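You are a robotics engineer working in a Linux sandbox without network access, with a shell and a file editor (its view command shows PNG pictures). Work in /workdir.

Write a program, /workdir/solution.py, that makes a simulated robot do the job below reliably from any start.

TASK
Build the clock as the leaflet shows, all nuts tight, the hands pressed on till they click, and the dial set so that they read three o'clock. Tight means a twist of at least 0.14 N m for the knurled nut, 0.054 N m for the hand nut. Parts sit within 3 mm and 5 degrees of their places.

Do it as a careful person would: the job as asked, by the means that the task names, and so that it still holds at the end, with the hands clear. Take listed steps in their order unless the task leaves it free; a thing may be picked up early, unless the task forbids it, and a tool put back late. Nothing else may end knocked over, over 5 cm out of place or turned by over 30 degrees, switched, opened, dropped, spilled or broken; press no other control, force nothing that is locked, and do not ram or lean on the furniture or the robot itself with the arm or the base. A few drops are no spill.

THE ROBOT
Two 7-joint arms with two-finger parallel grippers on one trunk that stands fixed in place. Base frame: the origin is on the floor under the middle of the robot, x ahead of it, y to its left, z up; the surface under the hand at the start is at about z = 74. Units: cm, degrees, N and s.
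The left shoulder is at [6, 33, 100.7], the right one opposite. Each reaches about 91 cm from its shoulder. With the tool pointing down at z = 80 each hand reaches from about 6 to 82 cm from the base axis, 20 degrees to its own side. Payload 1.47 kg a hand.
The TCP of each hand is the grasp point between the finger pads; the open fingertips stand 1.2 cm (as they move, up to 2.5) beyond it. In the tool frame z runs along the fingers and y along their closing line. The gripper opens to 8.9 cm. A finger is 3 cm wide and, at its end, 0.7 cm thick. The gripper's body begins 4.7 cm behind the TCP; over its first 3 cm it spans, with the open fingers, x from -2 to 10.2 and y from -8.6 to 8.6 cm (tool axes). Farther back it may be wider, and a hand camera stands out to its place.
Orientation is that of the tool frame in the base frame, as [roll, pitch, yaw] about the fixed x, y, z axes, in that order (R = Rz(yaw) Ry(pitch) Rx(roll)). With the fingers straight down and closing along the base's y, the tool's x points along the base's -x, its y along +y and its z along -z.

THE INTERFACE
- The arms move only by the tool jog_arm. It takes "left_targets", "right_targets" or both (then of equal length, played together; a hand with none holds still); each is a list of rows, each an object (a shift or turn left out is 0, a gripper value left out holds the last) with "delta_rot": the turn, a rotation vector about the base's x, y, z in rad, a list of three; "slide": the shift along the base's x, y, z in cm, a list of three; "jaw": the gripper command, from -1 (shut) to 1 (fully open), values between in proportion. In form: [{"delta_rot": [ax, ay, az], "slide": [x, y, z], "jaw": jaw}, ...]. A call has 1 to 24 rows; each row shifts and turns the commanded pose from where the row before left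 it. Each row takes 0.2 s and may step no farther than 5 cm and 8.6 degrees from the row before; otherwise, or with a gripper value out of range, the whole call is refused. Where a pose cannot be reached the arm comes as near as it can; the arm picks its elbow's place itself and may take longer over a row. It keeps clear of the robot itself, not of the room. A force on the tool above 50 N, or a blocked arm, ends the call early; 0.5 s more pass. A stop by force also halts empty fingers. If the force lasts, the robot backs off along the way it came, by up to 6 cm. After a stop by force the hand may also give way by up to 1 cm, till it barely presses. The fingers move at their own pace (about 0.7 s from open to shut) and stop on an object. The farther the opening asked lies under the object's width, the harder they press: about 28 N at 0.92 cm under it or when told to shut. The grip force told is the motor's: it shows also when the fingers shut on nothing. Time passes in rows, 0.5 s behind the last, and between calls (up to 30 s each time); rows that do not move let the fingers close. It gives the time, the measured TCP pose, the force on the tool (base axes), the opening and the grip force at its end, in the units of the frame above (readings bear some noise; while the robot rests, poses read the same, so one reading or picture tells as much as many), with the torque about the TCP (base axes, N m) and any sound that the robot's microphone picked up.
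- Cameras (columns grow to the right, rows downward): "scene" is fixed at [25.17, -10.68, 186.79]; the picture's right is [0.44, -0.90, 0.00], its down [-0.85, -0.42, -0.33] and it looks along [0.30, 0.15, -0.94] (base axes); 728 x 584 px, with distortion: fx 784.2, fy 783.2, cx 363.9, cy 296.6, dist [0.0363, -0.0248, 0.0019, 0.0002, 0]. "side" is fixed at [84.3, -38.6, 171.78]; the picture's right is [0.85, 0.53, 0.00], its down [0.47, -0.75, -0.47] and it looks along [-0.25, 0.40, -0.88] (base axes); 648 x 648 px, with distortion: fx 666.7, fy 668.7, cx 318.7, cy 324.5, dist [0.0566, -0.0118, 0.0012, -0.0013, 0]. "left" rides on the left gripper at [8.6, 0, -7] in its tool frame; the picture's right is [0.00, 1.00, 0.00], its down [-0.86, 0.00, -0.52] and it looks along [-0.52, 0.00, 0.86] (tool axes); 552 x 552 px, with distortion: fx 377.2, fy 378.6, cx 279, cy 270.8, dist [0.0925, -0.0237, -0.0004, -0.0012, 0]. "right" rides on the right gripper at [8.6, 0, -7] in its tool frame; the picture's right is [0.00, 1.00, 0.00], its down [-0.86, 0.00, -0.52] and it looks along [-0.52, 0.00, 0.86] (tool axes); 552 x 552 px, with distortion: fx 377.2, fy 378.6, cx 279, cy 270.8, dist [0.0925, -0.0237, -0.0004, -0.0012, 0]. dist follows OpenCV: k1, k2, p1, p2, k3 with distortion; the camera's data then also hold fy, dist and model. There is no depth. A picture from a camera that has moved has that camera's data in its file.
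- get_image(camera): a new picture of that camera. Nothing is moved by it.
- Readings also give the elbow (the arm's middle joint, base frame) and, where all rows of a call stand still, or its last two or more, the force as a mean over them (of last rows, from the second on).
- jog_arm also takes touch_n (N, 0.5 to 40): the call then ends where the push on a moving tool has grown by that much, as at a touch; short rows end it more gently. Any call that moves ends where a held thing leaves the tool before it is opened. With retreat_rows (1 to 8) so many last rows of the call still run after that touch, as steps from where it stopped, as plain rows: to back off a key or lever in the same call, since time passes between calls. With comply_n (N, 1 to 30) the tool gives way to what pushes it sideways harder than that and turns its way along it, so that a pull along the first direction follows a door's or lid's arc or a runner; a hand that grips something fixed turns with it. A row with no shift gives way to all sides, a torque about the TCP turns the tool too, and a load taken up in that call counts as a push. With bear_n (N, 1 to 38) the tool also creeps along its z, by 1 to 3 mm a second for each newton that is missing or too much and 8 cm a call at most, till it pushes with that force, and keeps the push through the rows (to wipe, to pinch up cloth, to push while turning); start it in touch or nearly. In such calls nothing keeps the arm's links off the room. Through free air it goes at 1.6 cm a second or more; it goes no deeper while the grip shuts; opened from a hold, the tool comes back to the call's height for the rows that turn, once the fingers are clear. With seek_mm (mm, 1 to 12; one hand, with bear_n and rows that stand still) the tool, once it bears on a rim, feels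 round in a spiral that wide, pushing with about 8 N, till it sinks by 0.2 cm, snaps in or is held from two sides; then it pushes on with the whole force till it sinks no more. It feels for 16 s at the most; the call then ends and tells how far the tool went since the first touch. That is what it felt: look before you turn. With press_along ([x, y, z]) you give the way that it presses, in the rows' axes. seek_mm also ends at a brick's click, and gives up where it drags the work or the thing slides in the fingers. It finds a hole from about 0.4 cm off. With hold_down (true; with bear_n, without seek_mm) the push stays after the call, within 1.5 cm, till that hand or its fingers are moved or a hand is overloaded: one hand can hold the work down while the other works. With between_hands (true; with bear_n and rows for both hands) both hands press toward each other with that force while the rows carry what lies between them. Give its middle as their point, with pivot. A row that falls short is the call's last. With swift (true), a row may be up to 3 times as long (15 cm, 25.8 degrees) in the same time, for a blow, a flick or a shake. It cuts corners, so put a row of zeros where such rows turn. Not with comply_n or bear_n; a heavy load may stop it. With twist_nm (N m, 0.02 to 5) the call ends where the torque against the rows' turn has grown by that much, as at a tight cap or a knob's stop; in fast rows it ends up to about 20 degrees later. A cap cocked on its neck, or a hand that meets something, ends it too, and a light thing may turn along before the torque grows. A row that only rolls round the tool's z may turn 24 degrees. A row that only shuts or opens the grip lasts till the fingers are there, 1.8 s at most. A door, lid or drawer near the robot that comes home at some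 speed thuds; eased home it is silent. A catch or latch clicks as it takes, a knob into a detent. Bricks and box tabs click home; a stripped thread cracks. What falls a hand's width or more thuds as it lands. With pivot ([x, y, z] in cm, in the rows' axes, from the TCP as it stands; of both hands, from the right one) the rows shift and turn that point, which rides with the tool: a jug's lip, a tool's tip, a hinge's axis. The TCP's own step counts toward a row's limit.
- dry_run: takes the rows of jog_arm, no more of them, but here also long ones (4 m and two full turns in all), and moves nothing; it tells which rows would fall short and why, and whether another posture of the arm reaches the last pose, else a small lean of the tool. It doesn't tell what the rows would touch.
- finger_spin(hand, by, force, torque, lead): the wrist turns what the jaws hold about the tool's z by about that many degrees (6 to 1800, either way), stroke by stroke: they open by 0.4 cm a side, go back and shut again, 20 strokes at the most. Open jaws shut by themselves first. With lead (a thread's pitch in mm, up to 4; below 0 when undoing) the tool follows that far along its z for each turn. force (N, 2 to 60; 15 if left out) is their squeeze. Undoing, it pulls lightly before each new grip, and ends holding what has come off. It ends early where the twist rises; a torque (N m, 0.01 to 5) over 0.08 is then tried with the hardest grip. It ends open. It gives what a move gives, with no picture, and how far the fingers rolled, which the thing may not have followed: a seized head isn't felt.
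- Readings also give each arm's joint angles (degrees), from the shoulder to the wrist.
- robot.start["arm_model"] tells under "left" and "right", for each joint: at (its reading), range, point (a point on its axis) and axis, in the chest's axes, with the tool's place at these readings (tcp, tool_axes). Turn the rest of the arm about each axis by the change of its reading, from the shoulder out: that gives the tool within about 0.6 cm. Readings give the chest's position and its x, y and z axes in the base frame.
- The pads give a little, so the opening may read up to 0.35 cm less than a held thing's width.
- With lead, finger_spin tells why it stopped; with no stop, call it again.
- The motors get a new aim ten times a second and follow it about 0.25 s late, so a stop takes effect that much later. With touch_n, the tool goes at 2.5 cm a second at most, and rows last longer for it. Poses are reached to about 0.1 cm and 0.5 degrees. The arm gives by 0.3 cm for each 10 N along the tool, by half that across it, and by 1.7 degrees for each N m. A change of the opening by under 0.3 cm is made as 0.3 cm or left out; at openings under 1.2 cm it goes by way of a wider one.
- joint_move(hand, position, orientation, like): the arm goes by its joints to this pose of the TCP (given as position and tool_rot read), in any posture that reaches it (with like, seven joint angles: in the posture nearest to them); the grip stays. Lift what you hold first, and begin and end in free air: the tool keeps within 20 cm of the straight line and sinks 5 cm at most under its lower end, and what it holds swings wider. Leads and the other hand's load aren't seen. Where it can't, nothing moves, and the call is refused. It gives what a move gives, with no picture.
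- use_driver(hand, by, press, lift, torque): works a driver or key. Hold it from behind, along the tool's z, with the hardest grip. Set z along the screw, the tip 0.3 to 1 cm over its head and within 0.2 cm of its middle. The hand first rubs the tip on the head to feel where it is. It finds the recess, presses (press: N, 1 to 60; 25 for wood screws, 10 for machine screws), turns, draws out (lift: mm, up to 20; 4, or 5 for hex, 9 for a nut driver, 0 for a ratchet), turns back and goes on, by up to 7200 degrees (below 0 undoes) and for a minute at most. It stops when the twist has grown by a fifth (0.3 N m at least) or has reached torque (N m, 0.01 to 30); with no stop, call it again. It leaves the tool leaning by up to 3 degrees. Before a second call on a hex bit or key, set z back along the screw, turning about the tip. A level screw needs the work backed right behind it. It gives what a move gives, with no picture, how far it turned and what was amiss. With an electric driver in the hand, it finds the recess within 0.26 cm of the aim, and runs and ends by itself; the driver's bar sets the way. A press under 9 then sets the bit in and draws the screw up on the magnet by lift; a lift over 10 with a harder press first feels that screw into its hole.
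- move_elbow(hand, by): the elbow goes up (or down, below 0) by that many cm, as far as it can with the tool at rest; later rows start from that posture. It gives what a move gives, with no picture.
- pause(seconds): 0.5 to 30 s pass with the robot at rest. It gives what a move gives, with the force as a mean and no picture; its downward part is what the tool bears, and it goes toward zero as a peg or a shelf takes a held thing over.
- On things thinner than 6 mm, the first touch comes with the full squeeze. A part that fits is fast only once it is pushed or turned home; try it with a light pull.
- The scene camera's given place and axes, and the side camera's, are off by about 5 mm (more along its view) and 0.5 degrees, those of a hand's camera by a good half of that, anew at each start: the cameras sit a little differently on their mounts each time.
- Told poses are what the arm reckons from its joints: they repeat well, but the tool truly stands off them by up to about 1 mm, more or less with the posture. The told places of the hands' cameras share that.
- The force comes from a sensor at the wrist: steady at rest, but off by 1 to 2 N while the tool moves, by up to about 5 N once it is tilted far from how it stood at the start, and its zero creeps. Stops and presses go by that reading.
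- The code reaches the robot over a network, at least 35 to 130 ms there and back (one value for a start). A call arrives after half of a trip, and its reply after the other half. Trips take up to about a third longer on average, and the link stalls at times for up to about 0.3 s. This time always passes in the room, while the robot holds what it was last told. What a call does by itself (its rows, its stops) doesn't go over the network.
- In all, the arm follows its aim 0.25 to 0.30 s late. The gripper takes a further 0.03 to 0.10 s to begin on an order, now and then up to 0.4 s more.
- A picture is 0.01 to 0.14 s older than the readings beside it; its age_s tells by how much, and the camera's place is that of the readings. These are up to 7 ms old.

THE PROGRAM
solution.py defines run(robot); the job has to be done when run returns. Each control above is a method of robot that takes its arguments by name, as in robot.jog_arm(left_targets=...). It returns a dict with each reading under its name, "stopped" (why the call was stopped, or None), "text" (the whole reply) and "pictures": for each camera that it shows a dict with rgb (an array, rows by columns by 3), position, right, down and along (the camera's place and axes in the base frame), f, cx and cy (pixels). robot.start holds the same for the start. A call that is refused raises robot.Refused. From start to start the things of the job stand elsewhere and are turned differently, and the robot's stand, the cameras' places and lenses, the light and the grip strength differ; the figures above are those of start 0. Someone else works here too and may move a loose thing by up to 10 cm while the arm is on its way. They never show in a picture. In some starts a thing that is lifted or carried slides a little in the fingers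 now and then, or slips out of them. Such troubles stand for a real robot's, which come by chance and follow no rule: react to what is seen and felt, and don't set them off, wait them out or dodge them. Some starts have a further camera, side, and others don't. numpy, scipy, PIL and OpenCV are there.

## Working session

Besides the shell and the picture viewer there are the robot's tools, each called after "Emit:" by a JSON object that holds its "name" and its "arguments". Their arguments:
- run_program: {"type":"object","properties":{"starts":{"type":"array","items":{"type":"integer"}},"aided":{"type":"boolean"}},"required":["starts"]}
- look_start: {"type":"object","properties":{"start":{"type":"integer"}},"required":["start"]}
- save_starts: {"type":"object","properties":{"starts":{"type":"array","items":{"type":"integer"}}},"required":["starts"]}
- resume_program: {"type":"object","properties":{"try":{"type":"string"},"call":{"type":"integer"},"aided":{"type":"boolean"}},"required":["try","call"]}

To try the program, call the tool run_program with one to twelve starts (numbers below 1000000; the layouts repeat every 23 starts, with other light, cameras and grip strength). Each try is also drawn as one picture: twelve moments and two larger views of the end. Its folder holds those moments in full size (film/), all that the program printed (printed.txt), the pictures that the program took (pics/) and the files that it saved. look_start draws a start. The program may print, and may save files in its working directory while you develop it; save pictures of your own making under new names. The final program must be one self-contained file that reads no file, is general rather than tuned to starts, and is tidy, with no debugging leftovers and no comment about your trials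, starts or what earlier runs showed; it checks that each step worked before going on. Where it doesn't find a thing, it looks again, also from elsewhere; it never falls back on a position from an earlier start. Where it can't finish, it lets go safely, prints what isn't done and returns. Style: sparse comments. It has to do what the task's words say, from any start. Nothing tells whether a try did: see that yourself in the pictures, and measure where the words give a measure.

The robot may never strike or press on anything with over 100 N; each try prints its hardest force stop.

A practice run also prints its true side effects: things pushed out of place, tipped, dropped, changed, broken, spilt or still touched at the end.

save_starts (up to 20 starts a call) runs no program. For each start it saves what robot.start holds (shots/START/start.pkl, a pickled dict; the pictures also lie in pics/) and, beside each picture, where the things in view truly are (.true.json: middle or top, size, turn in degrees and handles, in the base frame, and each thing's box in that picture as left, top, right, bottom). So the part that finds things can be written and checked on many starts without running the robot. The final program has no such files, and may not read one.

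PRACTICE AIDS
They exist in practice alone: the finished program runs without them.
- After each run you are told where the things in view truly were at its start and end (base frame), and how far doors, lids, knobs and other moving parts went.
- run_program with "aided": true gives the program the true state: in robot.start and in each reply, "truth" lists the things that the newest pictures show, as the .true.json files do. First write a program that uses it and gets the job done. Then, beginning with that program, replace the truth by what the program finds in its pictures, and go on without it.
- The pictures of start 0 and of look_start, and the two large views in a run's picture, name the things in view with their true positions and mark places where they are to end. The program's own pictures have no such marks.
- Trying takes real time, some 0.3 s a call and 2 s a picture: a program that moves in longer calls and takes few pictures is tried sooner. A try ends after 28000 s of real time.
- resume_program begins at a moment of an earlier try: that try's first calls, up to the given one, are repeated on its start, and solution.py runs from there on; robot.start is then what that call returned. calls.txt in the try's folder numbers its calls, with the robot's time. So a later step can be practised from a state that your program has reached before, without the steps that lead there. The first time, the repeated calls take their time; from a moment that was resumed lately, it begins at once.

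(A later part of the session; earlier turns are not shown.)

```bash
cd /workdir/dev; cat src/g_job.py
```

```text
# ---------------------------------------------------------------- the job

@dataclass
class Step:
    """A part's place on the plinth. Heights are those of its foot."""
    kind: str
    at: tuple
    entry: float        # just over its pin
    rest: float         # where it stops when it is put on
    seat: float = None  # where it ends after screwing or pressing
    lead: float = 0
    torque: float = 0

    def __post_init__(self):
        self.seat = self.seat or self.rest


@dataclass
class Plan:
    cost: float
    thing: Thing
    arm: Arm
    grip: Grip
    hold: np.ndarray    # the tool's pose in the part's frame
    direct: bool        # whether the part can be fitted with this hold

    @property
    def tool(self):
        return self.thing.pose @ self.hold

    def load(self):
        return Load(self.thing.kind, inverse(self.hold), grip=self.grip, origin=self.tool)


def nut_step(at, stud_top):
    return Step("knurled nut", at, stud_top, stud_top - 0.63, stud_top - 1.22, 1.0, 0.22)


STEPS = [Step(kind, at, 11.5 if at == CENTRE_PIN else 6.6, 2.5) for kind, at in PINS.items()] + [
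    Step("front plate", CENTRE_PIN, 11.5, 6.8),
    nut_step(PILLARS[0], 8.4), nut_step(PILLARS[1], 8.4),
    Step("bell", BELL_PILLAR, 6.3, 4.6), nut_step(BELL_PILLAR, 7.65),
    Step("chapter ring", CENTRE_PIN, 8.5, 8.0),
    Step("hour hand", CENTRE_PIN, 11.5, 8.7, 8.5), Step("minute hand", CENTRE_PIN, 11.5, 9.7, 9.5),
    Step("hand nut", CENTRE_PIN, 11.5, 11.05, 10.55, 0.8, 0.11),
]
OVER_PINS = 12.7
TRIES = 12


class Workshop:
    """What is where on the table, and the plans that follow from it."""

    def __init__(self, robot):
        self.arms = [Arm(robot, side) for side in ("left", "right")]
        self.todo = list(STEPS)
        self.plinth = self.ground = None
        self.loose, self.fitted, self.doubts, self.misses = [], [], [], []
        self.handled, self.brought = set(), False
        self.was_bare = as_map(np.zeros(len(CELLS), bool))

    def other(self, arm):
        return self.arms[arm is self.arms[0]]

    def built(self):
        return [Thing(thing.kind, self.plinth.pose @ thing.pose) for thing in self.fitted]

    def large(self):
        return [self.plinth] + [thing for thing in self.loose if thing.kind in LARGE]

    def clutter(self, but=None):
        things = [self.plinth, *self.built(), *(thing for thing in self.loose if thing is not but)]
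        return np.vstack([self.ground.low] + [thing.cloud() for thing in things])

    def obstacles(self, near=None, but=None):
        cloud = np.vstack([self.ground.bulky, self.clutter(but)])
        return cloud if near is None else cloud[np.linalg.norm(cloud[:, :2] - near[:2], axis=1) < 34]

    def goal(self, step, height, yaw=0):
        return self.plinth.pose @ shift(*step.at, height) @ turn(Z, yaw)

    def in_place(self, thing, step):
        x, y, z = (inverse(self.goal(step, 0)) @ thing.pose)[:3, 3]
        leaning = np.radians(tilt(thing.pose)) * thing.shape.radius > 0.4
        return np.hypot(x, y) < 0.45 and step.seat - 0.5 < z < step.rest + 0.3 and not leaning

    # -------- looking

    def survey(self, variant):
        """Looks at the whole table from above with both hands, each time from slightly other places."""
        near, far, inner = ((42, 73, 9), (37, 66, 3), (48, 71, 15))[variant % 3]
        for arm in sorted(self.arms, key=lambda arm: -abs(arm.pose[1, 3])):
            arm.park()
        views = []
        for arm in self.arms:
            arm.grip(OPEN)
            ys = np.linspace(arm.home[1, 3], np.sign(arm.home[1, 3]) * inner, 3)
            pictures = [arm.picture()]
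            for x, y in [(near, y) for y in ys[1:]] + [(far, y) for y in ys[::-1]]:
                arm.swing(arm.lookout(x, y))
                pictures.append(arm.picture())
            arm.swing(arm.home)
            if arm.mount is None:
                arm.green = table_colour(pictures)
                mount, score = camera_mount(pictures, arm.green)
                arm.mount = mount if score > 0.5 else CAMERA
            views += [arm.view(picture) for picture in pictures]
        self.find_plinth(views)
        clock = [self.plinth] + self.built()
        within_reach = np.any([arm.may_reach(CELLS) for arm in self.arms], 0)
        self.loose = take_stock([step.kind for step in self.todo], views, clock, self.doubts, self.handled,
                                within_reach, self.was_bare)
        self.ground = Ground(views, clock + self.loose)
        self.was_bare |= self.ground.bare
        table = CELLS[morph(self.was_bare, cv2.MORPH_OPEN, 3).ravel()]
        for arm in self.arms:
            arm.edges = np.array([table.min(0), table.max(0)])

    def find_plinth(self, views):
        poses = [thing.pose for thing in search("plinth", views, [], keep=2)[:1]]
        if self.fitted:
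            poses = [pose @ turn(Z, 180 * (pose[:3, 0] @ self.plinth.pose[:3, 0] < 0)) for pose in poses]
            poses.append(self.plinth.pose)
        fits = [fit_clock(pose, self.fitted, min(views, key=lambda view: apart(view.pose, pose))) for pose in poses]
        if not fits or max(thing.score for thing in fits) < SEEN:
            raise Setback("the plinth is not to be seen")
        self.plinth = max(fits, key=Thing.credit)

    def track_plinth(self, view, load=None):
        found = fit_clock(self.plinth.pose, self.fitted, view, load)
        if found.score < SEEN:
            raise Setback("the plinth is not where it was")
        self.plinth = found

    def close_views(self, arm, thing):
        """A picture from where the hand stands; of a puzzling thing, before it one with the hand rolled aside."""
        views, start = [], arm.pose
        if thing.puzzling:
            sides = [np.array([start @ turn(Z, roll) for roll in range(way, 10 * way, way)]) for way in (10, -10)]
            boxes, cloud = swept_boxes(OPEN, OPEN), self.obstacles(thing.middle)
            free = [poses[np.isfinite(tool_costs(arm, self.other(arm), poses, [], boxes, cloud).cumsum())] for poses in sides]
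            for pose in max(free, key=len)[-1:]:
                arm.go(pose)
                views.append(arm.look())
                arm.go(start)
        return views + [arm.look()]

    def track(self, thing, views, first):
        """Measures a loose part anew and tells whether it lies as before."""
        kind, toppled = thing.kind, tilt(thing.pose) > 25
        tops = [None] if thing.astray else tops_under(kind, thing.middle, self.large())
        found = settle(kind, thing.pose, views, tops, 0.6)
        if first and kind not in LARGE:
            found = likeliest([found, identify(kind, found.pose, views, tops)], views)
        if first and found.score < SURE:
            found = likeliest([found, *search_nearby(found, views)], views)
        if kind in NUTS and found.pose[2, 2] * (1 if collar_shows(found, views) else -1) > 0.9:
            found = settle(kind, flipped(kind, found.pose, views[-1]), views, tops, 0.6)
        last = windows(thing.shape, found.pose, views[-1:])
        score = min(found.score, 1.6 * agreement(thing.shape, found.pose[None], last, 0.1)[0])
        least = 0.27 if toppled or thing.astray or not first else 0.4
        if score < least - 0.06 * min(2, sum(thing.resembles(doubt) for doubt in self.doubts)):
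            self.doubts.append(thing)
            raise Setback(f"the {kind} is not where it was seen")
        shifted = np.linalg.norm(found.middle - thing.middle)
        turned = np.degrees(np.linalg.norm(rotation_between(thing.pose, found.pose)))
        thing.pose, thing.score, thing.astray = found.pose, found.score, found.astray
        return shifted < 1.0 and turned < 10

    def search_clock(self, step):
        """Looks closely for a part that has come to lie somewhere on the clock, and returns it or None."""
        arm = min(self.arms, key=lambda arm: np.linalg.norm(arm.shoulder - self.plinth.pose[:2, 3]))
        self.other(arm).park()
        views = []
        for x, y, _ in apply(self.plinth.pose, [(-8, 3, 0), (0, -6, 0), (8, 3, 0)]):
            arm.swing(arm.lookout(min(x, 72), y, 106))
            views.append(arm.look())
            self.track_plinth(views[-1])
        return search_astray(step.kind, views, [self.plinth] + self.built(), self.doubts)

    def inspect(self, view, step, yaw, height):
        """How the part sits in its place, in the plinth's frame; None if it is not to be seen there."""
        shape, goal = SHAPES[step.kind], self.goal(step, height, yaw)
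        views = windows(shape, goal, [view])
        if not views:
            return None
        if step.kind in POINTERS:
            goal = best_yaw(shape, goal, views, np.arange(-180, 180, 2), 0.1)
        ring = step.kind == "chapter ring"
        spread = (0.1, 0.1, 0.25 if ring else 0.1, 0, 0, shape.period and 2)
        pose, score = fit(shape, goal, views, spread, grains_for(step.kind, goal, views, 0.6))
        least = {"chapter ring": 0.45, "centre wheel": 0.12}.get(step.kind, SEEN + 0.1 * (step.kind in POINTERS))
        if score < least or ring and (pose - goal)[2, 3] > 0.27:
            return None
        return Thing(step.kind, inverse(self.plinth.pose) @ pose, score)

    # -------- planning

    def fitting_costs(self, arm, step, tools):
        grip, axis = GRIPS[step.kind], self.goal(step, 0)[:3, 3]
        cloud = self.obstacles(axis)
        cloud = cloud[np.linalg.norm(cloud[:, :2] - axis[:2], axis=1) > 0.85]
        beside = [shift(z=OVER_PINS - step.seat) @ tools]
        costs = tool_costs(arm, self.other(arm), tools, beside, swept_boxes(grip.width, grip.width + 0.9), cloud)
        cameras = (tools @ CAMERA)[:, :2, 3]
        return costs + np.linalg.norm(cameras - self.plinth.pose[:2, 3], axis=1) / 12

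    def picking_costs(self, arm, thing, grip, holds):
        tools = thing.pose @ holds
        leans = np.degrees(np.arccos(np.clip(-tools[:, 2, 2], -1, 1)))
        costs, use = np.full(len(holds), np.inf), leans < (72 if thing.kind == "bell" else 62)
        beside = [tools[use] @ shift(z=-POISED), shift(z=LIFT) @ tools[use]]
        costs[use] = tool_costs(arm, self.other(arm), tools[use], beside, swept_boxes(grip.width, grip.opening),
                                self.obstacles(thing.middle, but=thing))
        for miss in self.misses:
            costs += 4 * ((np.linalg.norm(tools[:, :3, 3] - miss[:3, 3], axis=1) < 1.5)
                          & (np.sum(tools[:, :3, :3] * miss[:3, :3], axis=(1, 2)) > 2.8))
        return costs + leans / 30 + 0.2 * (apart(arm.pose, arm.home) < 1)

    def direct_costs(self, arm, step, holds):
        """The cost of fitting the part with each hold."""
        period, pitches = SHAPES[step.kind].period, pitches_of(holds)
        costs, use = np.full(len(holds), np.inf), np.abs(pitches) <= GRIPS[step.kind].steepest
        for yaw in range(0, 360, period or 360):
            costs[use] = np.minimum(costs[use], self.fitting_costs(arm, step, self.goal(step, step.seat, yaw) @ holds[use]))
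        if not period:
            costs = np.repeat(costs.reshape(-1, AZIMUTHS).min(1), AZIMUTHS)
        return costs + np.abs(pitches) / 8

    def plan_pick(self, thing, step, cramped=False):
        """A grasp that also fits the part if there is one, else one that puts it down in a better way; or None."""
        families = [] if cramped else [grasps(thing)]
        if cramped or tilt(thing.pose) > 25:
            families += pinches(thing, cramped)
        plans = []
        for arm in self.arms:
            for grip, holds, costs in families:
                costs = costs + self.picking_costs(arm, thing, grip, holds)
                if grip is GRIPS[thing.kind]:
                    direct = costs + self.direct_costs(arm, step, holds)
                    plans.append(Plan(direct.min(), thing, arm, grip, holds[direct.argmin()], True))
                pitches = pitches_of(holds)
                costs += np.abs(pitches) / 30 + righting_cost(thing.kind, least_leans(thing.kind, holds)) + (14 if grip.offset else 7)
                for pitch in set(pitches[np.isfinite(costs)]):
                    best = np.where(pitches == pitch, costs, np.inf).argmin()
                    plans.append(Plan(costs[best], thing, arm, grip, holds[best], False))
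        for plan in sorted(plans, key=lambda plan: plan.cost):
            if np.isfinite(plan.cost) and (plan.direct or next(self.rests(plan.arm, step, plan.load(), thing), None) is not None):
                return plan
        return None if cramped else self.plan_pick(thing, step, True)

    def plan_fit(self, arm, step):
        """The yaw on the plinth at which the held part is best put on, or None."""
        grip, load = GRIPS[step.kind], arm.held
        if load.grip is not grip or abs(load.pitch) > grip.steepest + 4:
            return None
        yaws = np.arange(0, 360, load.shape.period or 10)
        tools = np.array([self.goal(step, step.seat, yaw) for yaw in yaws]) @ inverse(load.pose)
        costs = self.fitting_costs(arm, step, tools) - 0.2 * tools[:, :3, 0] @ arm.pose[:3, 0]
        return yaws[costs.argmin()] if np.isfinite(costs.min()) else None

    def rests(self, arm, step, load, but=None):
        """Yields tool poses for putting a held part on the bare table, as upright as may be and in easy reach."""
        cloud, target = self.obstacles(but=but), self.goal(step, 0)[:2, 3]
        bare = self.ground.bare & (height_map(cloud) == TABLE)
        room = cv2.distanceTransform(np.pad(bare, 1).astype(np.uint8), cv2.DIST_L2, 3)[1:-1, 1:-1]
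        fitter = min(self.arms, key=lambda arm: np.linalg.norm(arm.shoulder - target))
        cells = CELLS[(room.ravel() > 2) & (CELLS % 3 == 0).all(1) & (np.abs(CELLS[:, 1]) < 45)]
        distances = np.linalg.norm(cells - fitter.shoulder, axis=1)
        awkward = np.maximum(0, np.abs(distances - 47) - 10) / 4 + np.linalg.norm(cells - target, axis=1) / 40
        boxes, options = swept_boxes(load.grip.width, load.grip.opening), []
        for lean in (np.clip(load.pitch, -52, 74), 0, 30, 45, 55, 62, 70, -20, -28, -35, -42):
            part = aimed(0, lean) @ load.pose
            foot = apply(part, load.shape.cloud)[:, 2].min()
            fall = max(0, foot - lowest_point(aimed(0, lean), boxes) + 0.12)
            base = shift(*-apply(part, load.shape.middle)[:2], TABLE + fall - foot) @ aimed(0, lean)
            options.append((righting_cost(load.kind, tilt(part)) + 4 * fall, base))
        for trouble, base in sorted(options, key=lambda option: option[0]):
            tools = np.tile([turn(Z, yaw) @ base for yaw in range(0, 360, 30)], (len(cells), 1, 1))
            tools[:, :2, 3] += np.repeat(cells, 12, 0)
            outline = apply(load.pose, load.shape.cloud[::len(load.shape.cloud) // 60 + 1])
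            margins = room[cell_index(outline @ tools[:, :3, :3].transpose(0, 2, 1) + tools[:, None, :3, 3])].min(1)
            costs = np.repeat(awkward, 12) + np.maximum(0, (8 if trouble > 10 else 6) - margins) / 2
< truncated lines 286-404 >
...t(z=-0.15) @ tool, step=0.2, touch_n=3.5)
            if arm.pose[2, 3] < tool[2, 3] + 1.1:
                break
            self.ground.bare[as_map(np.linalg.norm(CELLS - tool[:2, 3], axis=1) < 5)] = False
        self.let_go(arm, load.grip.opening)
        pose = tool @ load.pose
        self.loose.append(Thing(load.kind, shift(*pose[:2, 3], TABLE) @ turn(Z, heading(pose)), 0.5))
        arm.go(shift(z=0.15) @ arm.pose, shift(z=0.15) @ arm.pose @ shift(z=-LIFT), step=1.2)
        return tilt(pose) <= STEADY[load.kind]

    def let_go(self, arm, opening):
        arm.held = None
        arm.grip(opening)

    def draw_near(self):
        """Slides the plinth a little by its long pin if a pillar stands too far off for an upright hand."""
        pillars = apply(self.plinth.pose, at_height([*PILLARS, BELL_PILLAR], 0))[:, :2]

        def farthest(slide):
            return np.min([np.linalg.norm(pillars + slide - arm.shoulder, axis=1) for arm in self.arms], 0).max()

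        slides = [slide for length in (1.5, 2.5, 3.5, 4.3) for slide in spokes(24)[:, :2] * length
                  if farthest(slide) < UPRIGHT_REACH - 0.5]
        if farthest(0) < UPRIGHT_REACH or not slides or len(self.todo) < 4:
            return
        around = cKDTree(np.vstack([self.ground.low, self.ground.bulky] + [thing.cloud() for thing in self.loose])[:, :2])
        foot = self.plinth.pieces()[0][:, :2]
        slide = max(slides, key=lambda slide: min(2.5, around.query(foot + slide)[0].min()) - np.linalg.norm(slide) / 4)
        grip, pin = Grip(0.48, 8.9, 11), apply(self.plinth.pose, (*CENTRE_PIN, 0))
        arm = min(self.arms, key=lambda arm: np.linalg.norm(arm.shoulder - pin[:2]))
        facing = np.degrees(np.arctan2(*(arm.shoulder - pin[:2])[::-1]))
        hold = shift(*CENTRE_PIN, grip.low + tip(grip.width)) @ aimed(facing + 90 - heading(self.plinth.pose))
        self.other(arm).park()
        arm.travel(shift(z=5) @ self.plinth.pose @ hold, opening=4.0)
        self.track_plinth(arm.look())
        held = self.close_on(arm, self.plinth.pose @ hold, grip)
        if held:
            arm.glide(shift(*slide) @ arm.pose, step=0.3, touch_n=20)
        arm.grip(4.0)
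        arm.go(shift(z=5) @ arm.pose)
        self.survey(0)

    # -------- putting a part on

    def aim(self, arm, step, yaw, height):
        return self.goal(step, height, yaw) @ inverse(arm.held.pose)

    def height(self, arm):
        return (inverse(self.plinth.pose) @ arm.pose @ arm.held.pose)[2, 3]

    def lower(self, arm, step):
        """Lets the part down its pin under a light push; tells whether it got to its rest."""
        ring = step.kind == "chapter ring"
        push = {"bear_n": 3 if ring else 4, "press_along": [0, 0, -1]}
        remedies = ["seek"] * 2 if step.lead else ["circle" if ring else "seek", "wiggle"] * 2
        gap = self.height(arm) - step.rest
        # A nut sinks so little that its height counts only once it has felt round for the stud.
        enough = -np.inf if step.lead else 0.2
        for _ in range(18):
            arm.jog([{}] * int(np.clip(6 * gap + 3, 3, 24)), comply_n=2, **push)
            before, gap = gap, self.height(arm) - step.rest
            if gap < -0.5:
                return False
            if before - gap > 0.12:
                continue
            if gap > 0.2 or step.lead and len(remedies) < 2:
                self.recheck(arm)
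                gap = self.height(arm) - step.rest
            if gap < enough:
                return True
            if not remedies:
                break
            remedy, enough = remedies.pop(0), 0.26 if step.lead else 0.35
            if remedy == "seek" and (step.lead or gap > step.entry - step.rest - 0.45):
                if "held from two sides" not in str(arm.jog([{}] * 3, seek_mm=3, **push)):
                    enough = 0.22
            elif remedy == "circle":
                spiral = np.vstack([spokes(11) * 0.1, spokes(11) * 0.2, [0, 0, 0]])
                arm.jog([jog_row(slide) for slide in np.diff(spiral, axis=0, prepend=0)], comply_n=2.5, **push)
            else:
                swing = Z * np.radians(0.5 if step.kind in LARGE else 2.0)
                pivot = (arm.pose @ arm.held.pose)[:3, 3] - arm.pose[:3, 3]
                rows = [jog_row(0 * Z, way * swing) for way in [1] * 4 + [-1] * 8 + [1] * 4]
                arm.jog(rows, comply_n=2, pivot=pivot.tolist(), **push)
            gap = self.height(arm) - step.rest
        return False

    def put_on(self, arm, step, yaw):
        """Puts the held part on its pin and keeps hold of it."""
        self.carry(arm, self.aim(arm, step, yaw, OVER_PINS))
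        self.brought = True
        for _ in range(2):
            self.track_plinth(self.recheck(arm), arm.held)
            arm.go(self.aim(arm, step, yaw, OVER_PINS))
            if step.entry < OVER_PINS - 2:
                arm.go(self.aim(arm, step, yaw, step.entry + 0.9), step=1.0, touch_n=6)
                self.track_plinth(self.recheck(arm), arm.held)
            arm.go(self.aim(arm, step, yaw, step.entry + 0.8), self.aim(arm, step, yaw, step.entry + 0.25), step=0.4)
            if self.lower(arm, step):
                # The part on its pin tells more exactly than any picture where the plinth stands.
                error = (arm.pose @ arm.held.pose - self.goal(step, 0))[:2, 3]
                self.plinth.pose = shift(*error) @ self.plinth.pose
                return
            if not arm.lift(step.entry + 1.2 - self.height(arm), 0.4, comply_n=2):
                # What would lift the clock is on its pin.
                arm.jog([{}] * 5, bear_n=4, comply_n=2, press_along=[0, 0, -1])
                return
            arm.go(shift(z=OVER_PINS - self.height(arm)) @ arm.pose)
        raise Setback(f"the {step.kind} does not go onto its pin")

    def place(self, step):
        """Fetches a part and puts it on; returns the arm, its hold of the part, and the part's yaw on the plinth."""
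        for _ in range(5):
            arm = self.pick(step)
            if (yaw := self.plan_fit(arm, step)) is not None:
                hold = inverse(arm.held.pose)
                self.put_on(arm, step, yaw)
                return arm, hold, yaw
            if not self.set_down(arm, step):
                self.survey(0)
        raise Setback(f"no grasp was found with which the {step.kind} can be fitted")

    def feel_for(self, step):
        """Like place, for a part that is in its place already; None if the fingers do not find it there."""
        grip, holds, costs = grasps(Thing(step.kind, self.goal(step, step.rest)))
        holds, costs = holds[pitches_of(holds) == 0], costs[pitches_of(holds) == 0]
        options = [(costs + self.fitting_costs(arm, step, self.goal(step, step.seat) @ holds), arm) for arm in self.arms]
        costs, arm = min(options, key=lambda option: option[0].min())
        if not np.isfinite(costs.min()):
            return None
        hold = holds[costs.argmin()]
        self.other(arm).park()
        arm.travel(self.goal(step, OVER_PINS) @ hold, opening=4.5 + grip.offset / 2)
        self.track_plinth(arm.look())
        arm.go(self.goal(step, OVER_PINS) @ hold, opening=grip.width + 1.0)
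        if self.close_on(arm, self.goal(step, step.rest) @ hold, grip):
            return arm, hold, 0
        self.withdraw(arm, step)
        return None

    def withdraw(self, arm, step):
        """Opens the fingers, lifts them over the pins and takes a picture."""
        opening, top = GRIPS[step.kind].width + 0.9, self.plinth.pose[2, 3] + OVER_PINS + 3.5
        self.let_go(arm, max(opening, arm.read("opening")))
        arm.go(shift(z=2.0) @ arm.pose, step=0.8)
        arm.go(shift(z=max(2.0, top - arm.pose[2, 3])) @ arm.pose, opening=max(4.5, opening))
        return arm.look()

    # -------- making it fast

    def screw(self, arm, step, hold):
        """Runs the nut down till the twist has risen to the torque wanted."""
        self.let_go(arm, GRIPS[step.kind].width + 0.8)
        spot = frame(self.goal(step, step.rest)[:3, 3]) @ turn(Z, heading(arm.pose @ inverse(hold)))
        arm.glide(spot @ shift(*-hold[:2, 3]) @ hold, step=0.3, touch_n=5)
        rolled = 0
        while rolled < 360 * (10 * (step.rest - step.seat) / step.lead + 2):
            stopped = arm.command("finger_spin", hand=arm.side, by=1100, lead=step.lead, torque=step.torque)
            rolled += max(90, abs(arm.reply["fingers rolled"]))
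            if "torque" in str(stopped):
                return
            if stopped:
                break
        raise Setback(f"the {step.kind} does not come tight")

    def true_up(self, arm, step, hold, view, height, within):
        """Turns a part on its pin till it points as the leaflet shows."""
        grip = GRIPS[step.kind]
        for allowed in np.linspace(within, within + 1.4, 8):
            if (seen := self.inspect(view, step, 0, height)) is None:
                break
            error = wrap(heading(seen.pose))
            if abs(error) < allowed:
                return
            # The fingers keep clear of the arms or the blade, and of as much of the clock as they can.
            turned = np.clip(error, -40, 40)
            start = self.goal(step, height + 0.03, turned)
            arm.go(shift(z=3.5) @ start @ hold, opening=grip.width + 0.9)
            if not self.close_on(arm, start @ hold, grip):
                break
            arm.go(*(start @ turn(Z, -turned * share) @ hold for share in (0.25, 0.5, 0.75, 1)))
            view = self.withdraw(arm, step)
        raise Setback(f"the {step.kind} does not point the right way")

    def press(self, arm, step):
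        """Presses a hand home with the fingertips on its boss; tells whether it clicked."""
        gap = 0.75
        x, y = arm.pose[:2, 0]
        boss = frame(self.goal(step, step.rest + 1.0)[:3, 3]) @ aimed(np.degrees(np.arctan2(y, x))) @ shift(z=-tip(gap))
        arm.go(shift(z=3.2) @ boss, opening=1.5)
        arm.go(shift(z=0.4) @ boss, step=1.0)
        arm.grip(gap)
        for force in (8, 16, 24, 32, 38, None):
            if force:
                arm.jog([{}] * 5, bear_n=force, comply_n=3)
            else:
                arm.jog([jog_row(-0.06 * Z)] * 4 + [{}] * 2)
            if clicked := "snap" in str(arm.reply.get("heard")):
                break
        arm.glide(shift(z=0.5 + 0.07 * max(0, arm.read("force")[2])) @ arm.pose, step=0.5, comply_n=3)
        return clicked

    def is_fast(self, arm, step, hold):
        """Tries a hand with a light pull."""
        tool = self.goal(step, step.seat + 0.1) @ hold
        arm.go(shift(z=3.5) @ tool, opening=GRIPS[step.kind].width + 0.9)
        if not self.close_on(arm, tool, GRIPS[step.kind]):
            return False
        resists = arm.glide(shift(z=0.5) @ tool, step=0.05, touch_n=3) is not None
        arm.glide(tool, step=0.1, touch_n=6)
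        return resists

    def perform(self, step, placed):
        arm, hold, yaw = placed
        if step.lead:
            self.screw(arm, step, hold)
        view = self.withdraw(arm, step)
        if step.kind in POINTERS:
            self.true_up(arm, step, hold, view, step.rest, 1.4)
        elif not self.inspect(view, step, yaw, step.seat) and (step.kind == "chapter ring" or not step.lead):
            if step.kind == "chapter ring" or not (placed := self.feel_for(step)):
                raise Setback(f"the {step.kind} is not in its place")
            self.withdraw(placed[0], step)
        if step.seat < step.rest and not step.lead:
            fast = self.press(arm, step)
            view = self.withdraw(arm, step)
            if not fast:
                fast = self.is_fast(arm, step, hold)
                view = self.withdraw(arm, step)
            if not fast:
                raise Setback(f"the {step.kind} does not click home")
            self.true_up(arm, step, hold, view, step.seat, 2.8)
        self.fitted.append(Thing(step.kind, shift(*step.at, step.seat) @ turn(Z, yaw)))

    # -------- the whole

    def clear_hands(self, step):
        for arm in self.arms:
            if arm.held:
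                self.set_down(arm, step)
            elif arm.mount is not None and arm.pose[2, 3] < CRUISE - 3:
                arm.grip(min(OPEN, arm.read("opening") + 1.0))
                arm.glide(arm.pose @ shift(z=-LIFT), step=1.0)

    def start_over(self, step, setbacks):
        """Takes stock anew. If the part may be on the clock, looks there, and takes hold of it if it is in its place."""
        self.clear_hands(step)
        self.survey(max(0, setbacks - 1))
        self.draw_near()
        wanted = sum(other.kind == step.kind for other in self.todo)
        weakest = sorted([thing.credit() for thing in self.loose if thing.kind == step.kind] + [0] * wanted)[-wanted]
        if not (self.brought or step.kind in self.handled and weakest < SURE):
            return None
        found = self.search_clock(step)
        there = found and self.in_place(found, step)
        astray = found and not there and found.credit() > weakest
        doubtful = max(weakest, found.credit() if astray else 0) < SURE
        placed = self.feel_for(step) if there or doubtful and (self.brought or not weakest) else None
        self.brought = placed is not None
        if astray and not placed:
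            self.loose = [thing for thing in self.loose if thing.kind != found.kind
                          or np.linalg.norm(thing.middle - found.middle) > found.shape.radius] + [found]
        return placed

    def leave(self, step):
        """Frees and parks both hands; a part that cannot be carried off is lowered where it is."""
        for attempt in range(4):
            try:
                for arm in self.arms:
                    if arm.held and attempt > 1:
                        arm.glide(shift(z=TABLE - arm.pose[2, 3]) @ arm.pose, step=0.4, touch_n=4)
                        self.let_go(arm, arm.held.grip.opening)
                self.clear_hands(step)
                for arm in self.arms:
                    arm.park()
                return
            except (Setback, ValueError) as setback:
                print(f"setback: {setback}")

    def build(self):
        setbacks = 0
        while self.todo and setbacks < TRIES:
            step = self.todo[0]
            try:
                placed = self.start_over(step, setbacks) if setbacks or self.plinth is None else None
                self.perform(step, placed or self.place(step))
                print(f"fitted the {step.kind}")
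                self.todo.pop(0)
                setbacks, self.brought = 0, False
            except (Setback, ValueError) as setback:    # the latter: a fit that had nothing in sight
                print(f"setback: {setback}")
                setbacks += 1
        self.leave(step)
        print("not done: " + ", ".join(step.kind for step in self.todo) if self.todo else "the clock is built")


def run(robot):
    Job(robot).build()
```

```bash
cd /workdir/dev; cat src/f_plan.py src/e_arm.py
```

```text
# ---------------------------------------------------------------- grasps

@dataclass
class Grip:
    """Where the fingers take a part: on a band of its round wall, from low to high above its foot."""
    width: float
    low: float
    high: float
    steepest: float = 0     # the lean of the tool with which the part may still be fitted
    facing: float = None    # the side of the part that should be turned to the camera
    offset: float = 0       # from the part's axis, along the closing line
    slack: float = 1.5

    @property
    def opening(self):
        return self.width + self.slack


GRIPS = {
    "barrel": Grip(1.2, 2.7, 4.2, 10), "centre wheel": Grip(1.2, 2.7, 4.2, 10),
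    "copper wheel": Grip(1.2, 2.8, 4.2, 10), "escape wheel": Grip(1.2, 3.15, 4.2, 10),
    "anchor": Grip(1.2, 3.15, 4.2, 10, facing=-90), "front plate": Grip(1.4, 0.6, 1.7, 10, facing=90),
    "knurled nut": Grip(2.17, 0.25, 1.2), "hand nut": Grip(1.65, 0.25, 1.05), "bell": Grip(4.74, 0.1, 0.5, 10),
    "chapter ring": Grip(2.59, -0.4, 0.3, 30, offset=4.52),
    "hour hand": Grip(1.42, 0.35, 1.0, facing=0), "minute hand": Grip(1.42, 0.35, 1.0, facing=90),
}
# Where a part may be pinched, only to be turned or moved: width, height, distance from the axis, bearing.
UPPER_HUB = (1.2, 3.6)
WAISTS = {
    "barrel": [(5.44, 0.35), (4.3, 1.0), UPPER_HUB], "centre wheel": [(4.4, 1.8), (1.55, 0.6), UPPER_HUB],
    "copper wheel": [(3.76, 2.25), (1.55, 0.8), UPPER_HUB], "escape wheel": [(3.16, 2.77), (1.55, 1.0), UPPER_HUB],
    "anchor": [(1.2, 1.2), UPPER_HUB, (0.5, 2.8, 1.7, -36.4), (0.5, 2.8, 1.7, -143.6)],
    "bell": [(4.74, 0.3)], "knurled nut": [(2.17, 0.5)], "hand nut": [(1.65, 0.4)],
    **{hand: [(1.42, 0.3), (1.42, 0.75)] for hand in HANDS},
}
# The same between two faces: thickness, height, distance from the axis.
FACES = {
    "barrel": [(1.38, 0.7, 1.9)], "knurled nut": [(1.2, 0.6, 0.5)], "hand nut": [(1.08, 0.54, 0.4)],
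    **{kind: [(4.2, 2.1, 0.2)] for kind in HUBS[1:]}, **{hand: [(1.0, 0.5, 0.3)] for hand in HANDS},
}
AZIMUTHS = 24
PITCHES = (0, 10, -10, 20, -20, 30, -30, 40, -40, 50, -50, 60, 70)
# The lean up to which a part that is let go falls onto its foot, and that beyond which it falls onto its head.
STEADY = {kind: 7 if kind in HUBS[1:] else 52 if kind in HANDS else 38 for kind in GRIPS} | {"bell": 59}
CAPSIZING = {"bell": 59, "knurled nut": 104, "hand nut": 104}


@dataclass(eq=False)
class Load(Thing):
    """A part in the fingers, with its pose in the tool's frame."""
    grip: Grip = None
    origin: np.ndarray = None   # the tool's pose where the part was taken
    gauged: np.ndarray = None   # its pose when the view was taken
    view: View = None

    @property
    def pitch(self):
        return pitches_of(inverse(self.pose))


def azimuths(thing, count):
    uphill = np.degrees(np.arctan2(thing.pose[2, 1], thing.pose[2, 0])) if tilt(thing.pose) > 25 else 0
    return uphill + np.arange(count) * 360 / count


def grasps(thing):
    """The tool's poses in the part's frame, with a small cost for each."""
    grip, shape = GRIPS[thing.kind], thing.shape
    low = max(grip.low, TABLE + 0.06 - thing.pose[2, 3]) if tilt(thing.pose) < 5 else grip.low
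    poses, costs = [], []
    for pitch, aside in [(pitch, 0) for pitch in PITCHES] + [(0, 0.9), (0, -0.9)]:
        # The finger's lowest corner stays at the band's foot, and the pad still covers the band's upper half.
        angle, band = np.radians(abs(pitch)), 0.65 * (grip.high - low)
        behind = min(1.58, band * (np.cos(angle) - 0.55) / np.sin(angle)) if pitch else 0
        side = np.sign(pitch)
        finger = shift(aside - side * behind, 0, low) @ aimed(0, pitch) @ shift(side * 1.58, 0, -tip(grip.width))
        for azimuth in azimuths(thing, AZIMUTHS):
            away = 0 if grip.facing is None else abs(wrap(azimuth - grip.facing, shape.period)) / shape.period
            for offset in {grip.offset, -grip.offset}:
                poses.append(turn(Z, azimuth) @ shift(y=offset) @ finger)
                costs.append(1.5 * away + 1.5 * (pitch > 60) + 4 * abs(aside))
    return grip, np.array(poses), np.array(costs)


def pinches(thing, cramped):
    """Yields sets like that of grasps, from all round each place where the part may be pinched."""
    all_round = thing.shape.period or tilt(thing.pose) > 150
    bearings = azimuths(thing, 2 * AZIMUTHS if cramped else AZIMUTHS if all_round else 2)
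    for width, height, *arm in WAISTS.get(thing.kind, []):
        waist = turn(Z, arm[1]) @ shift(arm[0], 0, height) if arm else shift(z=height)
        yield pinch(thing, width, [waist @ turn(Z, bearing) for bearing in ((0, 180) if arm else bearings)], cramped)
    for width, height, distance in FACES.get(thing.kind, []) if cramped else []:
        yield pinch(thing, width, [turn(Z, bearing) @ shift(distance, 0, height) @ turn(X, side)
                                   for bearing in bearings[::6] for side in (90, -90)], cramped)


def pinch(thing, width, lines, cramped):
    """The holds that close along the y axis of one of these poses, wherever the part itself is not in the way."""
    pads = np.array([(0, 0.9), (0, 0.5), (0.95, 0.45), (-0.95, 0.45), (1.25, 0.55), (-1.25, 0.55)]
                    + cramped * [(0, 0.25), (1.35, 0.25), (-1.35, 0.25), (1.35, 1.2), (-1.35, 1.2)])
    approaches = np.array([line @ aimed(0, pitch) for line in lines for pitch in range(-170, 181, 10)])
    approaches = approaches[approaches[:, :, 2] @ thing.pose[2] < -0.3]
    poses = (approaches[:, None] @ [shift(aside, 0, depth - tip(width)) for aside, depth in pads]).reshape(-1, 4, 4)
    costs = np.tile(2 + pads[:, 0] ** 2 - np.minimum(0.9, pads[:, 1]), len(approaches))
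    costs += 4 * np.abs(poses[:, :, 1] @ thing.pose[2])
    x, y, z = np.moveaxis((thing.shape.cloud - poses[:, None, :3, 3]) @ poses[:, :3, :3], -1, 0)
    free = ~((z < -3.8) | (np.abs(x) < 1.78) & (np.abs(y) > width / 2 + 0.16) & (z < tip(width) + 0.2)).any(1)
    return Grip(width, 0, 0.3, slack=0.8 if cramped else 1.5), poses[free], costs[free]


def pitches_of(holds):
    """How far the tool is pitched against the part's axis in each hold."""
    return np.round(np.degrees(np.arctan2(holds[..., 2, 0], -holds[..., 2, 2])), 3)


def least_leans(kind, holds):
    """How nearly upright the part can be put down with each hold; the bell may be let go from a little higher."""
    lowest = -52 if kind == "bell" else -35
    left = np.radians(np.maximum(0, np.abs(wrap(pitches_of(holds) - (70 + lowest) / 2)) - (70 - lowest) / 2))
    return np.degrees(np.arccos(np.cos(left) * np.hypot(holds[:, 2, 0], holds[:, 2, 2]).clip(0, 1)))


def righting_cost(kind, lean):
    """The trouble that is left after a part is let go at this lean."""
    return np.select([lean <= STEADY[kind], lean <= CAPSIZING.get(kind, 180)],
                     [2 * lean / STEADY[kind], 10 + lean / 12], 40 - lean / 30)


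def swept_boxes(closed, opened):
    """One half of the gripper as it shuts, with a margin round its body."""
    fingers = np.stack([finger_boxes(closed)[:4, 0], finger_boxes(opened)[:4, 1]], 1)
    fingers[0, 1, 2] = tip(closed)
    return np.vstack([fingers, BODY_BOXES + [[-0.6], [0.6]]])


def lowest_point(tools, boxes):
    corners = corners_of(np.vstack([boxes, boxes * [1, -1, 1]])).reshape(-1, 3)
    return (tools[..., 2, :3] @ corners.T).min(-1) + tools[..., 2, 3]


def clearance(tool, wrist, boxes, cloud):
    """How near the gripper comes to the cloud; below 0.1 is too near."""
    lowest = lowest_point(tool, boxes)
    if wrist[2] < TABLE + 7.5:
        return 0.0
    cloud = cloud[cloud[:, 2] > lowest - 0.07]
    if (np.sum((cloud - wrist) ** 2, 1) < 7 ** 2).any():
        return 0.0
    points = apply(inverse(tool), cloud)
    points[:, 1] = np.abs(points[:, 1])
    points = points[((points < boxes.max((0, 1)) + 1.5) & (points > boxes.min((0, 1)) - 1.5)).all(1)]
    outside = np.maximum(np.maximum(boxes[:, :1] - points, points - boxes[:, 1:]), 0)
    return float(np.sqrt(np.min(np.sum(outside ** 2, 2), initial=2.25)))


def tool_costs(arm, other, tools, beside, boxes, cloud):
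    """How awkward each tool pose is; infinite unless it and the poses beside it are reached and free."""
    costs = np.full(len(tools), np.inf)
    use = np.flatnonzero((lowest_point(tools, boxes) > TABLE + 0.03) & other.leaves_free(tools))
    if not len(use):
        return costs
    reached, angles, wrists = arm.reach(np.vstack([poses[use] for poses in (tools, *beside)]))
    elbows = angles[:, 3].reshape(-1, len(use)).min(0)
    for i in np.flatnonzero(reached.reshape(-1, len(use)).all(0)):
        gap = clearance(tools[use[i]], wrists[i], boxes, cloud)
        if gap > 0.1:
            posture = (angles[i, 6] / 160) ** 4 + max(0, 50 - elbows[i]) / 20 + np.interp(angles[i, 5], (10, 30), (2.5, 0))
            costs[use[i]] = 4 * (1 - gap / 1.5) ** 3 + posture
    return costs


def curve(start, goal, swing, bulge):
    """Closely spaced poses at height 0 that bend to one side while the tool swings about the vertical."""
    rest = rotation_between(start, turn(Z, -swing) @ goal)
    way = (goal - start)[:2, 3]
    length = np.linalg.norm(way)
    count = int(1.3 * max(np.hypot(length, 3 * bulge) / 3.5, np.hypot(swing, np.degrees(np.linalg.norm(rest))) / 8)) + 2
    shares = np.cumsum(np.r_[0, easing(count)])
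    path = np.array([turn(Z, swing * share) @ frame(rotation=Rotation.from_rotvec(rest * share).as_matrix())
                     @ frame(rotation=start[:3, :3]) for share in shares])
    aside = np.array([-way[1], way[0]]) * bulge / max(length, 1.0)
    path[:, :2, 3] = start[:2, 3] + np.outer(shares, way) + np.outer(4 * shares * (1 - shares), aside)
    return path


def low_path(arm, other, goal, cloud, ground):
    """Poses that take the load to the goal just over the cloud, round bulky things and mostly over the bare table."""
    start, load = arm.pose, arm.held
    heights = np.maximum(cv2.dilate(height_map(cloud), np.ones((5, 5))), TABLE + 1.0) + 1.2
    perils = 8 * cv2.blur(1.0 - ground.bare, (7, 7), borderType=cv2.BORDER_REPLICATE)
    boxes = np.vstack([finger_boxes(load.grip.width), BODY_BOXES])
    body = np.vstack([load.cloud()[::3]] + [at_height(grid(span(x0, x1, 2), span(y0, y1, 2)), z)
                                            for (x0, y0, _), (x1, y1, z) in boxes])
    yaw = wrap(np.degrees(np.arctan2(goal[1, 1], goal[0, 1]) - np.arctan2(start[1, 1], start[0, 1])))
    options = []
    for swing in (yaw, yaw - np.copysign(360, yaw)):
        for bulge in (0, 6, -6, 12, -12, 19, -19):
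            path = curve(start, goal, swing, bulge)
            points = body @ path[:, :3, :3].transpose(0, 2, 1) + path[:, None, :3, 3]
            needed = (heights[cell_index(points)] - points[..., 2]).max(1)
            needed[[0, -1]] = np.maximum(needed[[0, -1]], (start[2, 3], goal[2, 3]))
            rows = np.arange(len(path))
            path[:, 2, 3] = (needed - 1.8 * np.maximum(0, np.abs(rows - rows[:, None]) - 1)).max(1)
            falls = points[..., 2].min(1) + path[:, 2, 3] - TABLE
            options.append((np.sum(falls + perils[cell_index(path[:, :3, 3])]), path))
    boxes = np.vstack([boxes, [[load.cloud().min(0), load.cloud().max(0)]]])
    boxes[-1, 1, 1] = np.abs(boxes[-1, :, 1]).max()
    for _, path in sorted(options, key=lambda option: option[0]):
        reached, angles, wrists = arm.reach(path)
        over_table = path[:, 0, 3] > min(30, start[0, 3], goal[0, 3]) - 0.5
        if ((reached & over_table & other.leaves_free(path)).all() and np.abs(np.diff(angles, axis=0)).max() < 30
                and all(clearance(tool, wrist, boxes, ground.bulky) > 0.3 for tool, wrist in zip(path[2:-2], wrists[2:]))):
            return path
    return None


# ---------------------------------------------------------------- the arms

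CRUISE, POISED, LIFT = 97.0, 4.5, 3.0
UPRIGHT_REACH, FULL_REACH = 69.6, 88.0


class Setback(Exception):
    """A step went wrong in a way that a new look and a new try may mend."""


class Refusal(Setback):
    """The robot would not make a move."""


class Arm:
    """One arm: its reach, its moves, its gripper and its camera."""

    def __init__(self, robot, side):
        self.robot, self.side, self.reply = robot, side, robot.start
        model = robot.start["arm_model"][side]
        chest = frame(robot.start["chest position"], np.array(robot.start["chest axes"]).T)
        self.zero, self.limits = np.radians(model["at"]), np.radians(model["range"])
        self.points, axes = apply(chest, model["point"]), np.array(model["axis"]) @ chest[:3, :3].T
        self.axes = axes / np.linalg.norm(axes, axis=1, keepdims=True)
        self.tool = chest @ frame(model["tcp"], np.array(model["tool_axes"]).T)
        self.shoulder = self.points[1, :2]
        self.home = self.lookout(42, 43 if side == "left" else -47)
        self.pose = self.measured()
        self.mount, self.green, self.held = None, None, None
        self.edges = CELLS[[0, -1]]

    @staticmethod
    def lookout(x, y, z=110):
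        """The pose that has the camera at this place, looking straight down."""
        pose = aimed(0, 31)
        return frame(np.array([x, y, z]) - apply(pose, CAMERA[:3, 3])) @ pose

    def chain(self, angles):
        """For rows of joint angles: the tool's poses, and each joint's point and axis."""
        links, points, axes = np.tile(np.eye(4), (len(angles), 1, 1)), [], []
        for point, axis, change in zip(self.points, self.axes, (angles - self.zero).T):
            points.append(links[:, :3, :3] @ point + links[:, :3, 3])
            axes.append(links[:, :3, :3] @ axis)
            joint = np.tile(np.eye(4), (len(angles), 1, 1))
            joint[:, :3, :3] = Rotation.from_rotvec(np.outer(change, axis)).as_matrix()
            joint[:, :3, 3] = point - joint[:, :3, :3] @ point
            links = links @ joint
        return links @ self.tool, np.stack(points, 1), np.stack(axes, 1)

    def clear_of_walls(self, poses):
        """A wall may stand wherever the table ends."""
        outline = (HAND_OUTLINE @ poses[:, :3, :3].transpose(0, 2, 1) + poses[:, None, :3, 3])[..., :2]
        return (outline < self.edges[1] - 0.5).all((1, 2)) & (outline[..., 1] > self.edges[0, 1] + 0.5).all(1)

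    def may_reach(self, cells):
        inside = (cells < self.edges[1] - 3).all(1) & (cells[:, 1] > self.edges[0, 1] + 3)
        return inside & (np.linalg.norm(cells - self.shoulder, axis=1) < FULL_REACH)

    def reach(self, poses):
        """For each pose: whether it is reached with the elbow straight up, the joint angles, and the wrist."""
        poses, moving = np.array(poses), [0, 1, 3, 4, 5]
        angles = np.tile([0, 0.2, 0, 1.7, 0, 1.2, 0], (len(poses), 1))
        x, y = (poses[:, :2, 3] - self.shoulder).T
        angles[:, 0] = np.arctan2(y, x) * np.sign(self.axes[0, 2])
        for _ in range(30):
            tools, points, axes = self.chain(angles)
            along, axes, levers = tools[:, None, :3, 2], axes[:, moving], tools[:, None, :3, 3] - points[:, moving]
            error = np.c_[(poses - tools)[:, :3, 3] / 30, (poses - tools)[:, :3, 2]]
            if np.abs(error).max() < 1e-4:
                break
            slope = np.concatenate([np.cross(axes, levers) / 30, np.cross(axes, along)], 2)
            step = np.linalg.solve(slope @ slope.transpose(0, 2, 1) + 3e-4 * np.eye(5), slope @ error[..., None])[..., 0]
            angles[:, moving] += step / np.maximum(1, np.abs(step).max(1, keepdims=True) / 0.4)
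        roll = tools[:, :3, :3].transpose(0, 2, 1) @ poses[:, :3, :3]
        angles[:, 6] = np.arctan2(roll[:, 1, 0], roll[:, 0, 0]) * np.sign(self.axes[6] @ self.tool[:3, 2])
        within = ((angles > self.limits[:, 0] + 0.1) & (angles < self.limits[:, 1] - 0.1)).all(1)
        wrists = points[:, 4]
        within &= (wrists[:, 0] > 14) & (np.linalg.norm(wrists[:, :2] - self.shoulder * (1, -1), axis=1) > 27)
        within &= self.clear_of_walls(poses)
        return within & (np.abs(error).max(1) < 1e-3) & (angles[:, 3] > 0.5), np.degrees(angles), wrists

    def first_reached(self, poses):
        return next((pose for pose, reached in zip(poses, self.reach(poses)[0]) if reached), None)

    def leaves_free(self, poses):
        """Which poses of the other hand are well clear of this one while it is parked."""
        return np.linalg.norm(poses[:, :2, 3] - self.home[:2, 3], axis=1) > 23

    def standing_back(self, pose):
        """Where the camera has a good view of what the fingers are to take at this pose."""
        inward = self.shoulder - pose[:2, 3]
        inward /= np.linalg.norm(inward)
        poses = [shift(*inward * nearer) @ pose @ shift(z=-back) for back in (11, 8) for nearer in (0, 1.5, 3, 5)]
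        return next(iter(np.array(poses)[self.reach(poses)[0]]), pose @ shift(z=-POISED))

    def read(self, name):
        return self.reply[f"{self.side}_{name}"]

    def measured(self):
        return frame(self.read("position"), Rotation.from_euler("xyz", self.read("tool_rot"), degrees=True).as_matrix())

    def command(self, control, aim=None, **arguments):
        """Makes a call and tells why it stopped, if it did. A pose that was reached is known better than it reads."""
        try:
            self.reply = getattr(self.robot, control)(**arguments)
        except self.robot.Refused as refusal:
            raise Refusal(f"the {self.side} arm refused a move: {refusal}") from None
        self.pose = self.measured()
        if aim is not None and apart(aim, self.pose) < 0.2 and np.linalg.norm(rotation_between(aim, self.pose)) < 0.012:
            self.pose = aim
        stopped = self.reply["stopped"]
        if self.held and (self.read("opening") < self.held.grip.width / 2 or "left the tool" in str(stopped)):
            kind, self.held = self.held.kind, None
            raise Setback(f"the {kind} slipped out of the fingers")
        return stopped

    def jog(self, rows, aim=None, **options):
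        for part in np.array_split(rows, (len(rows) + 23) // 24):
            if stopped := self.command("jog_arm", aim, **{f"{self.side}_targets": list(part)}, **options):
                return stopped
        return None

    def glide(self, *poses, step=3.0, opening=None, **options):
        """Goes straight through the poses, easing in and out, and tells why it stopped, if it did."""
        rows = []
        for last, pose in zip((self.pose, *poses), poses):
            slide, spin = pose[:3, 3] - last[:3, 3], rotation_between(last, pose)
            count = int(1.4 * max(np.linalg.norm(slide) / step, np.degrees(np.linalg.norm(spin)) / 8)) + 1
            rows += [jog_row(slide * share, spin * share) for share in easing(count)]
        if opening is not None:
            rows[0]["jaw"] = jaw(opening)
        stopped = self.jog(rows + [{}], poses[-1], **options)
        if "left the tool" in str(stopped):
            # No part is held: the fingers only came off something that they had been touching.
            return self.glide(poses[-1], step=step, opening=opening, **options)
        return stopped

    def follow(self, path):
        """Goes along closely spaced poses, one to a row; tells whether it got to the last."""
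        if apart(self.pose, path[0]) > 0.5:
            self.go(path[0], step=2.0)
        rows = [jog_row(b[:3, 3] - a[:3, 3], rotation_between(a, b)) for a, b in zip([self.pose, *path[1:]], path[1:])]
        self.jog(rows + [{}], path[-1])
        return apart(self.pose, path[-1]) < 1 and np.linalg.norm(rotation_between(self.pose, path[-1])) < 0.05

    def go(self, *poses, **options):
        if stopped := self.glide(*poses, **options):
            raise Setback(f"the {self.side} arm did not get through: {stopped}")

    def lift(self, height, step, way=Z, **options):
        """Goes straight up, or the given way, and tells whether nothing held the tool back."""
        goal = frame(height * way) @ self.pose
        if (bearing := self.read("force")[2]) > 2:
            self.jog([jog_row(0.03 * bearing * Z)])
        return not self.glide(goal, step=step, touch_n=8, **options)

    def way_up(self, pose):
        """Two poses: straight up from this one as far as the arm goes, then at cruising height with room to turn."""
        rises = np.arange(CRUISE - pose[2, 3], 0, -1.5)
        high = self.first_reached([shift(z=rise) @ pose for rise in (*rises, 0)])
        right, left = self.edges[:, 1] + (13, -13) - pose[1, 3]
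        over = shift(0, np.clip(0, right, left), max(0, CRUISE - pose[2, 3])) @ pose
        inward = self.shoulder - over[:2, 3]
        over = self.first_reached([shift(*inward * max(0, 1 - limit / np.linalg.norm(inward))) @ over
                                   for limit in range(64, 30, -4)])
        return [pose if high is None else high] + ([] if over is None else [over])

    def rise(self):
        way = self.way_up(self.pose)
        if apart(way[-1], self.pose) > 1.5:
            self.go(*way)

    def swing(self, pose, halvings=3):
        """Goes to a pose by the joints, in shorter stages if the robot finds no way."""
        reached, angles, _ = self.reach([pose])
        if not reached[0]:
            raise Refusal(f"the {self.side} arm cannot reach a pose")
        orientation = Rotation.from_matrix(pose[:3, :3]).as_euler("xyz", degrees=True)
        way = self.chain(np.radians(np.linspace(self.read("joint angles"), angles[0], 13)))[0]
        try:
            if not self.clear_of_walls(way[1:]).all():
                raise Refusal(f"the {self.side} arm would swing beyond the table")
            stopped = self.command("joint_move", pose, hand=self.side, position=pose[:3, 3].tolist(),
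                                   orientation=orientation.tolist(), like=angles[0].tolist())
        except Refusal:
            if not halvings:
                raise
            self.swing(self.way_up(way[6])[-1], halvings - 1)
            return self.swing(pose, halvings - 1)
        if stopped:
            raise Setback(f"the {self.side} arm did not get through: {stopped}")

    def travel(self, pose, **options):
        """Goes to a pose by way of the cruising height."""
        self.rise()
        way = self.way_up(pose)
        self.swing(way[-1])
        self.go(*way[-2::-1], pose, **options)

    def park(self):
        if apart(self.pose, self.home) > 1:
            self.rise()
            self.swing(self.home)

    def grip(self, opening):
        self.jog([{"jaw": jaw(opening)}], self.pose)
        return self.read("opening")

    def picture(self):
        return self.robot.get_image(camera=self.side)["pictures"][self.side]

    def view(self, picture):
        return View(picture, self.mount, self.green, self.read("opening"), self.side)

    def look(self):
        view = self.view(self.picture())
        self.pose = view.tool
        return view


def jaw(opening):
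    return float(np.clip(2 * opening / OPEN - 1, -1, 1))


def jog_row(slide, spin=np.zeros(3)):
    return {"slide": np.array(slide, float).tolist(), "delta_rot": np.array(spin, float).tolist()}


def easing(count):
    """The shares of a way for so many rows, small at both ends."""
    shares = np.sin(np.pi * (np.arange(count) + 1) / (count + 1)) ** 0.5
    return shares / shares.sum()
```

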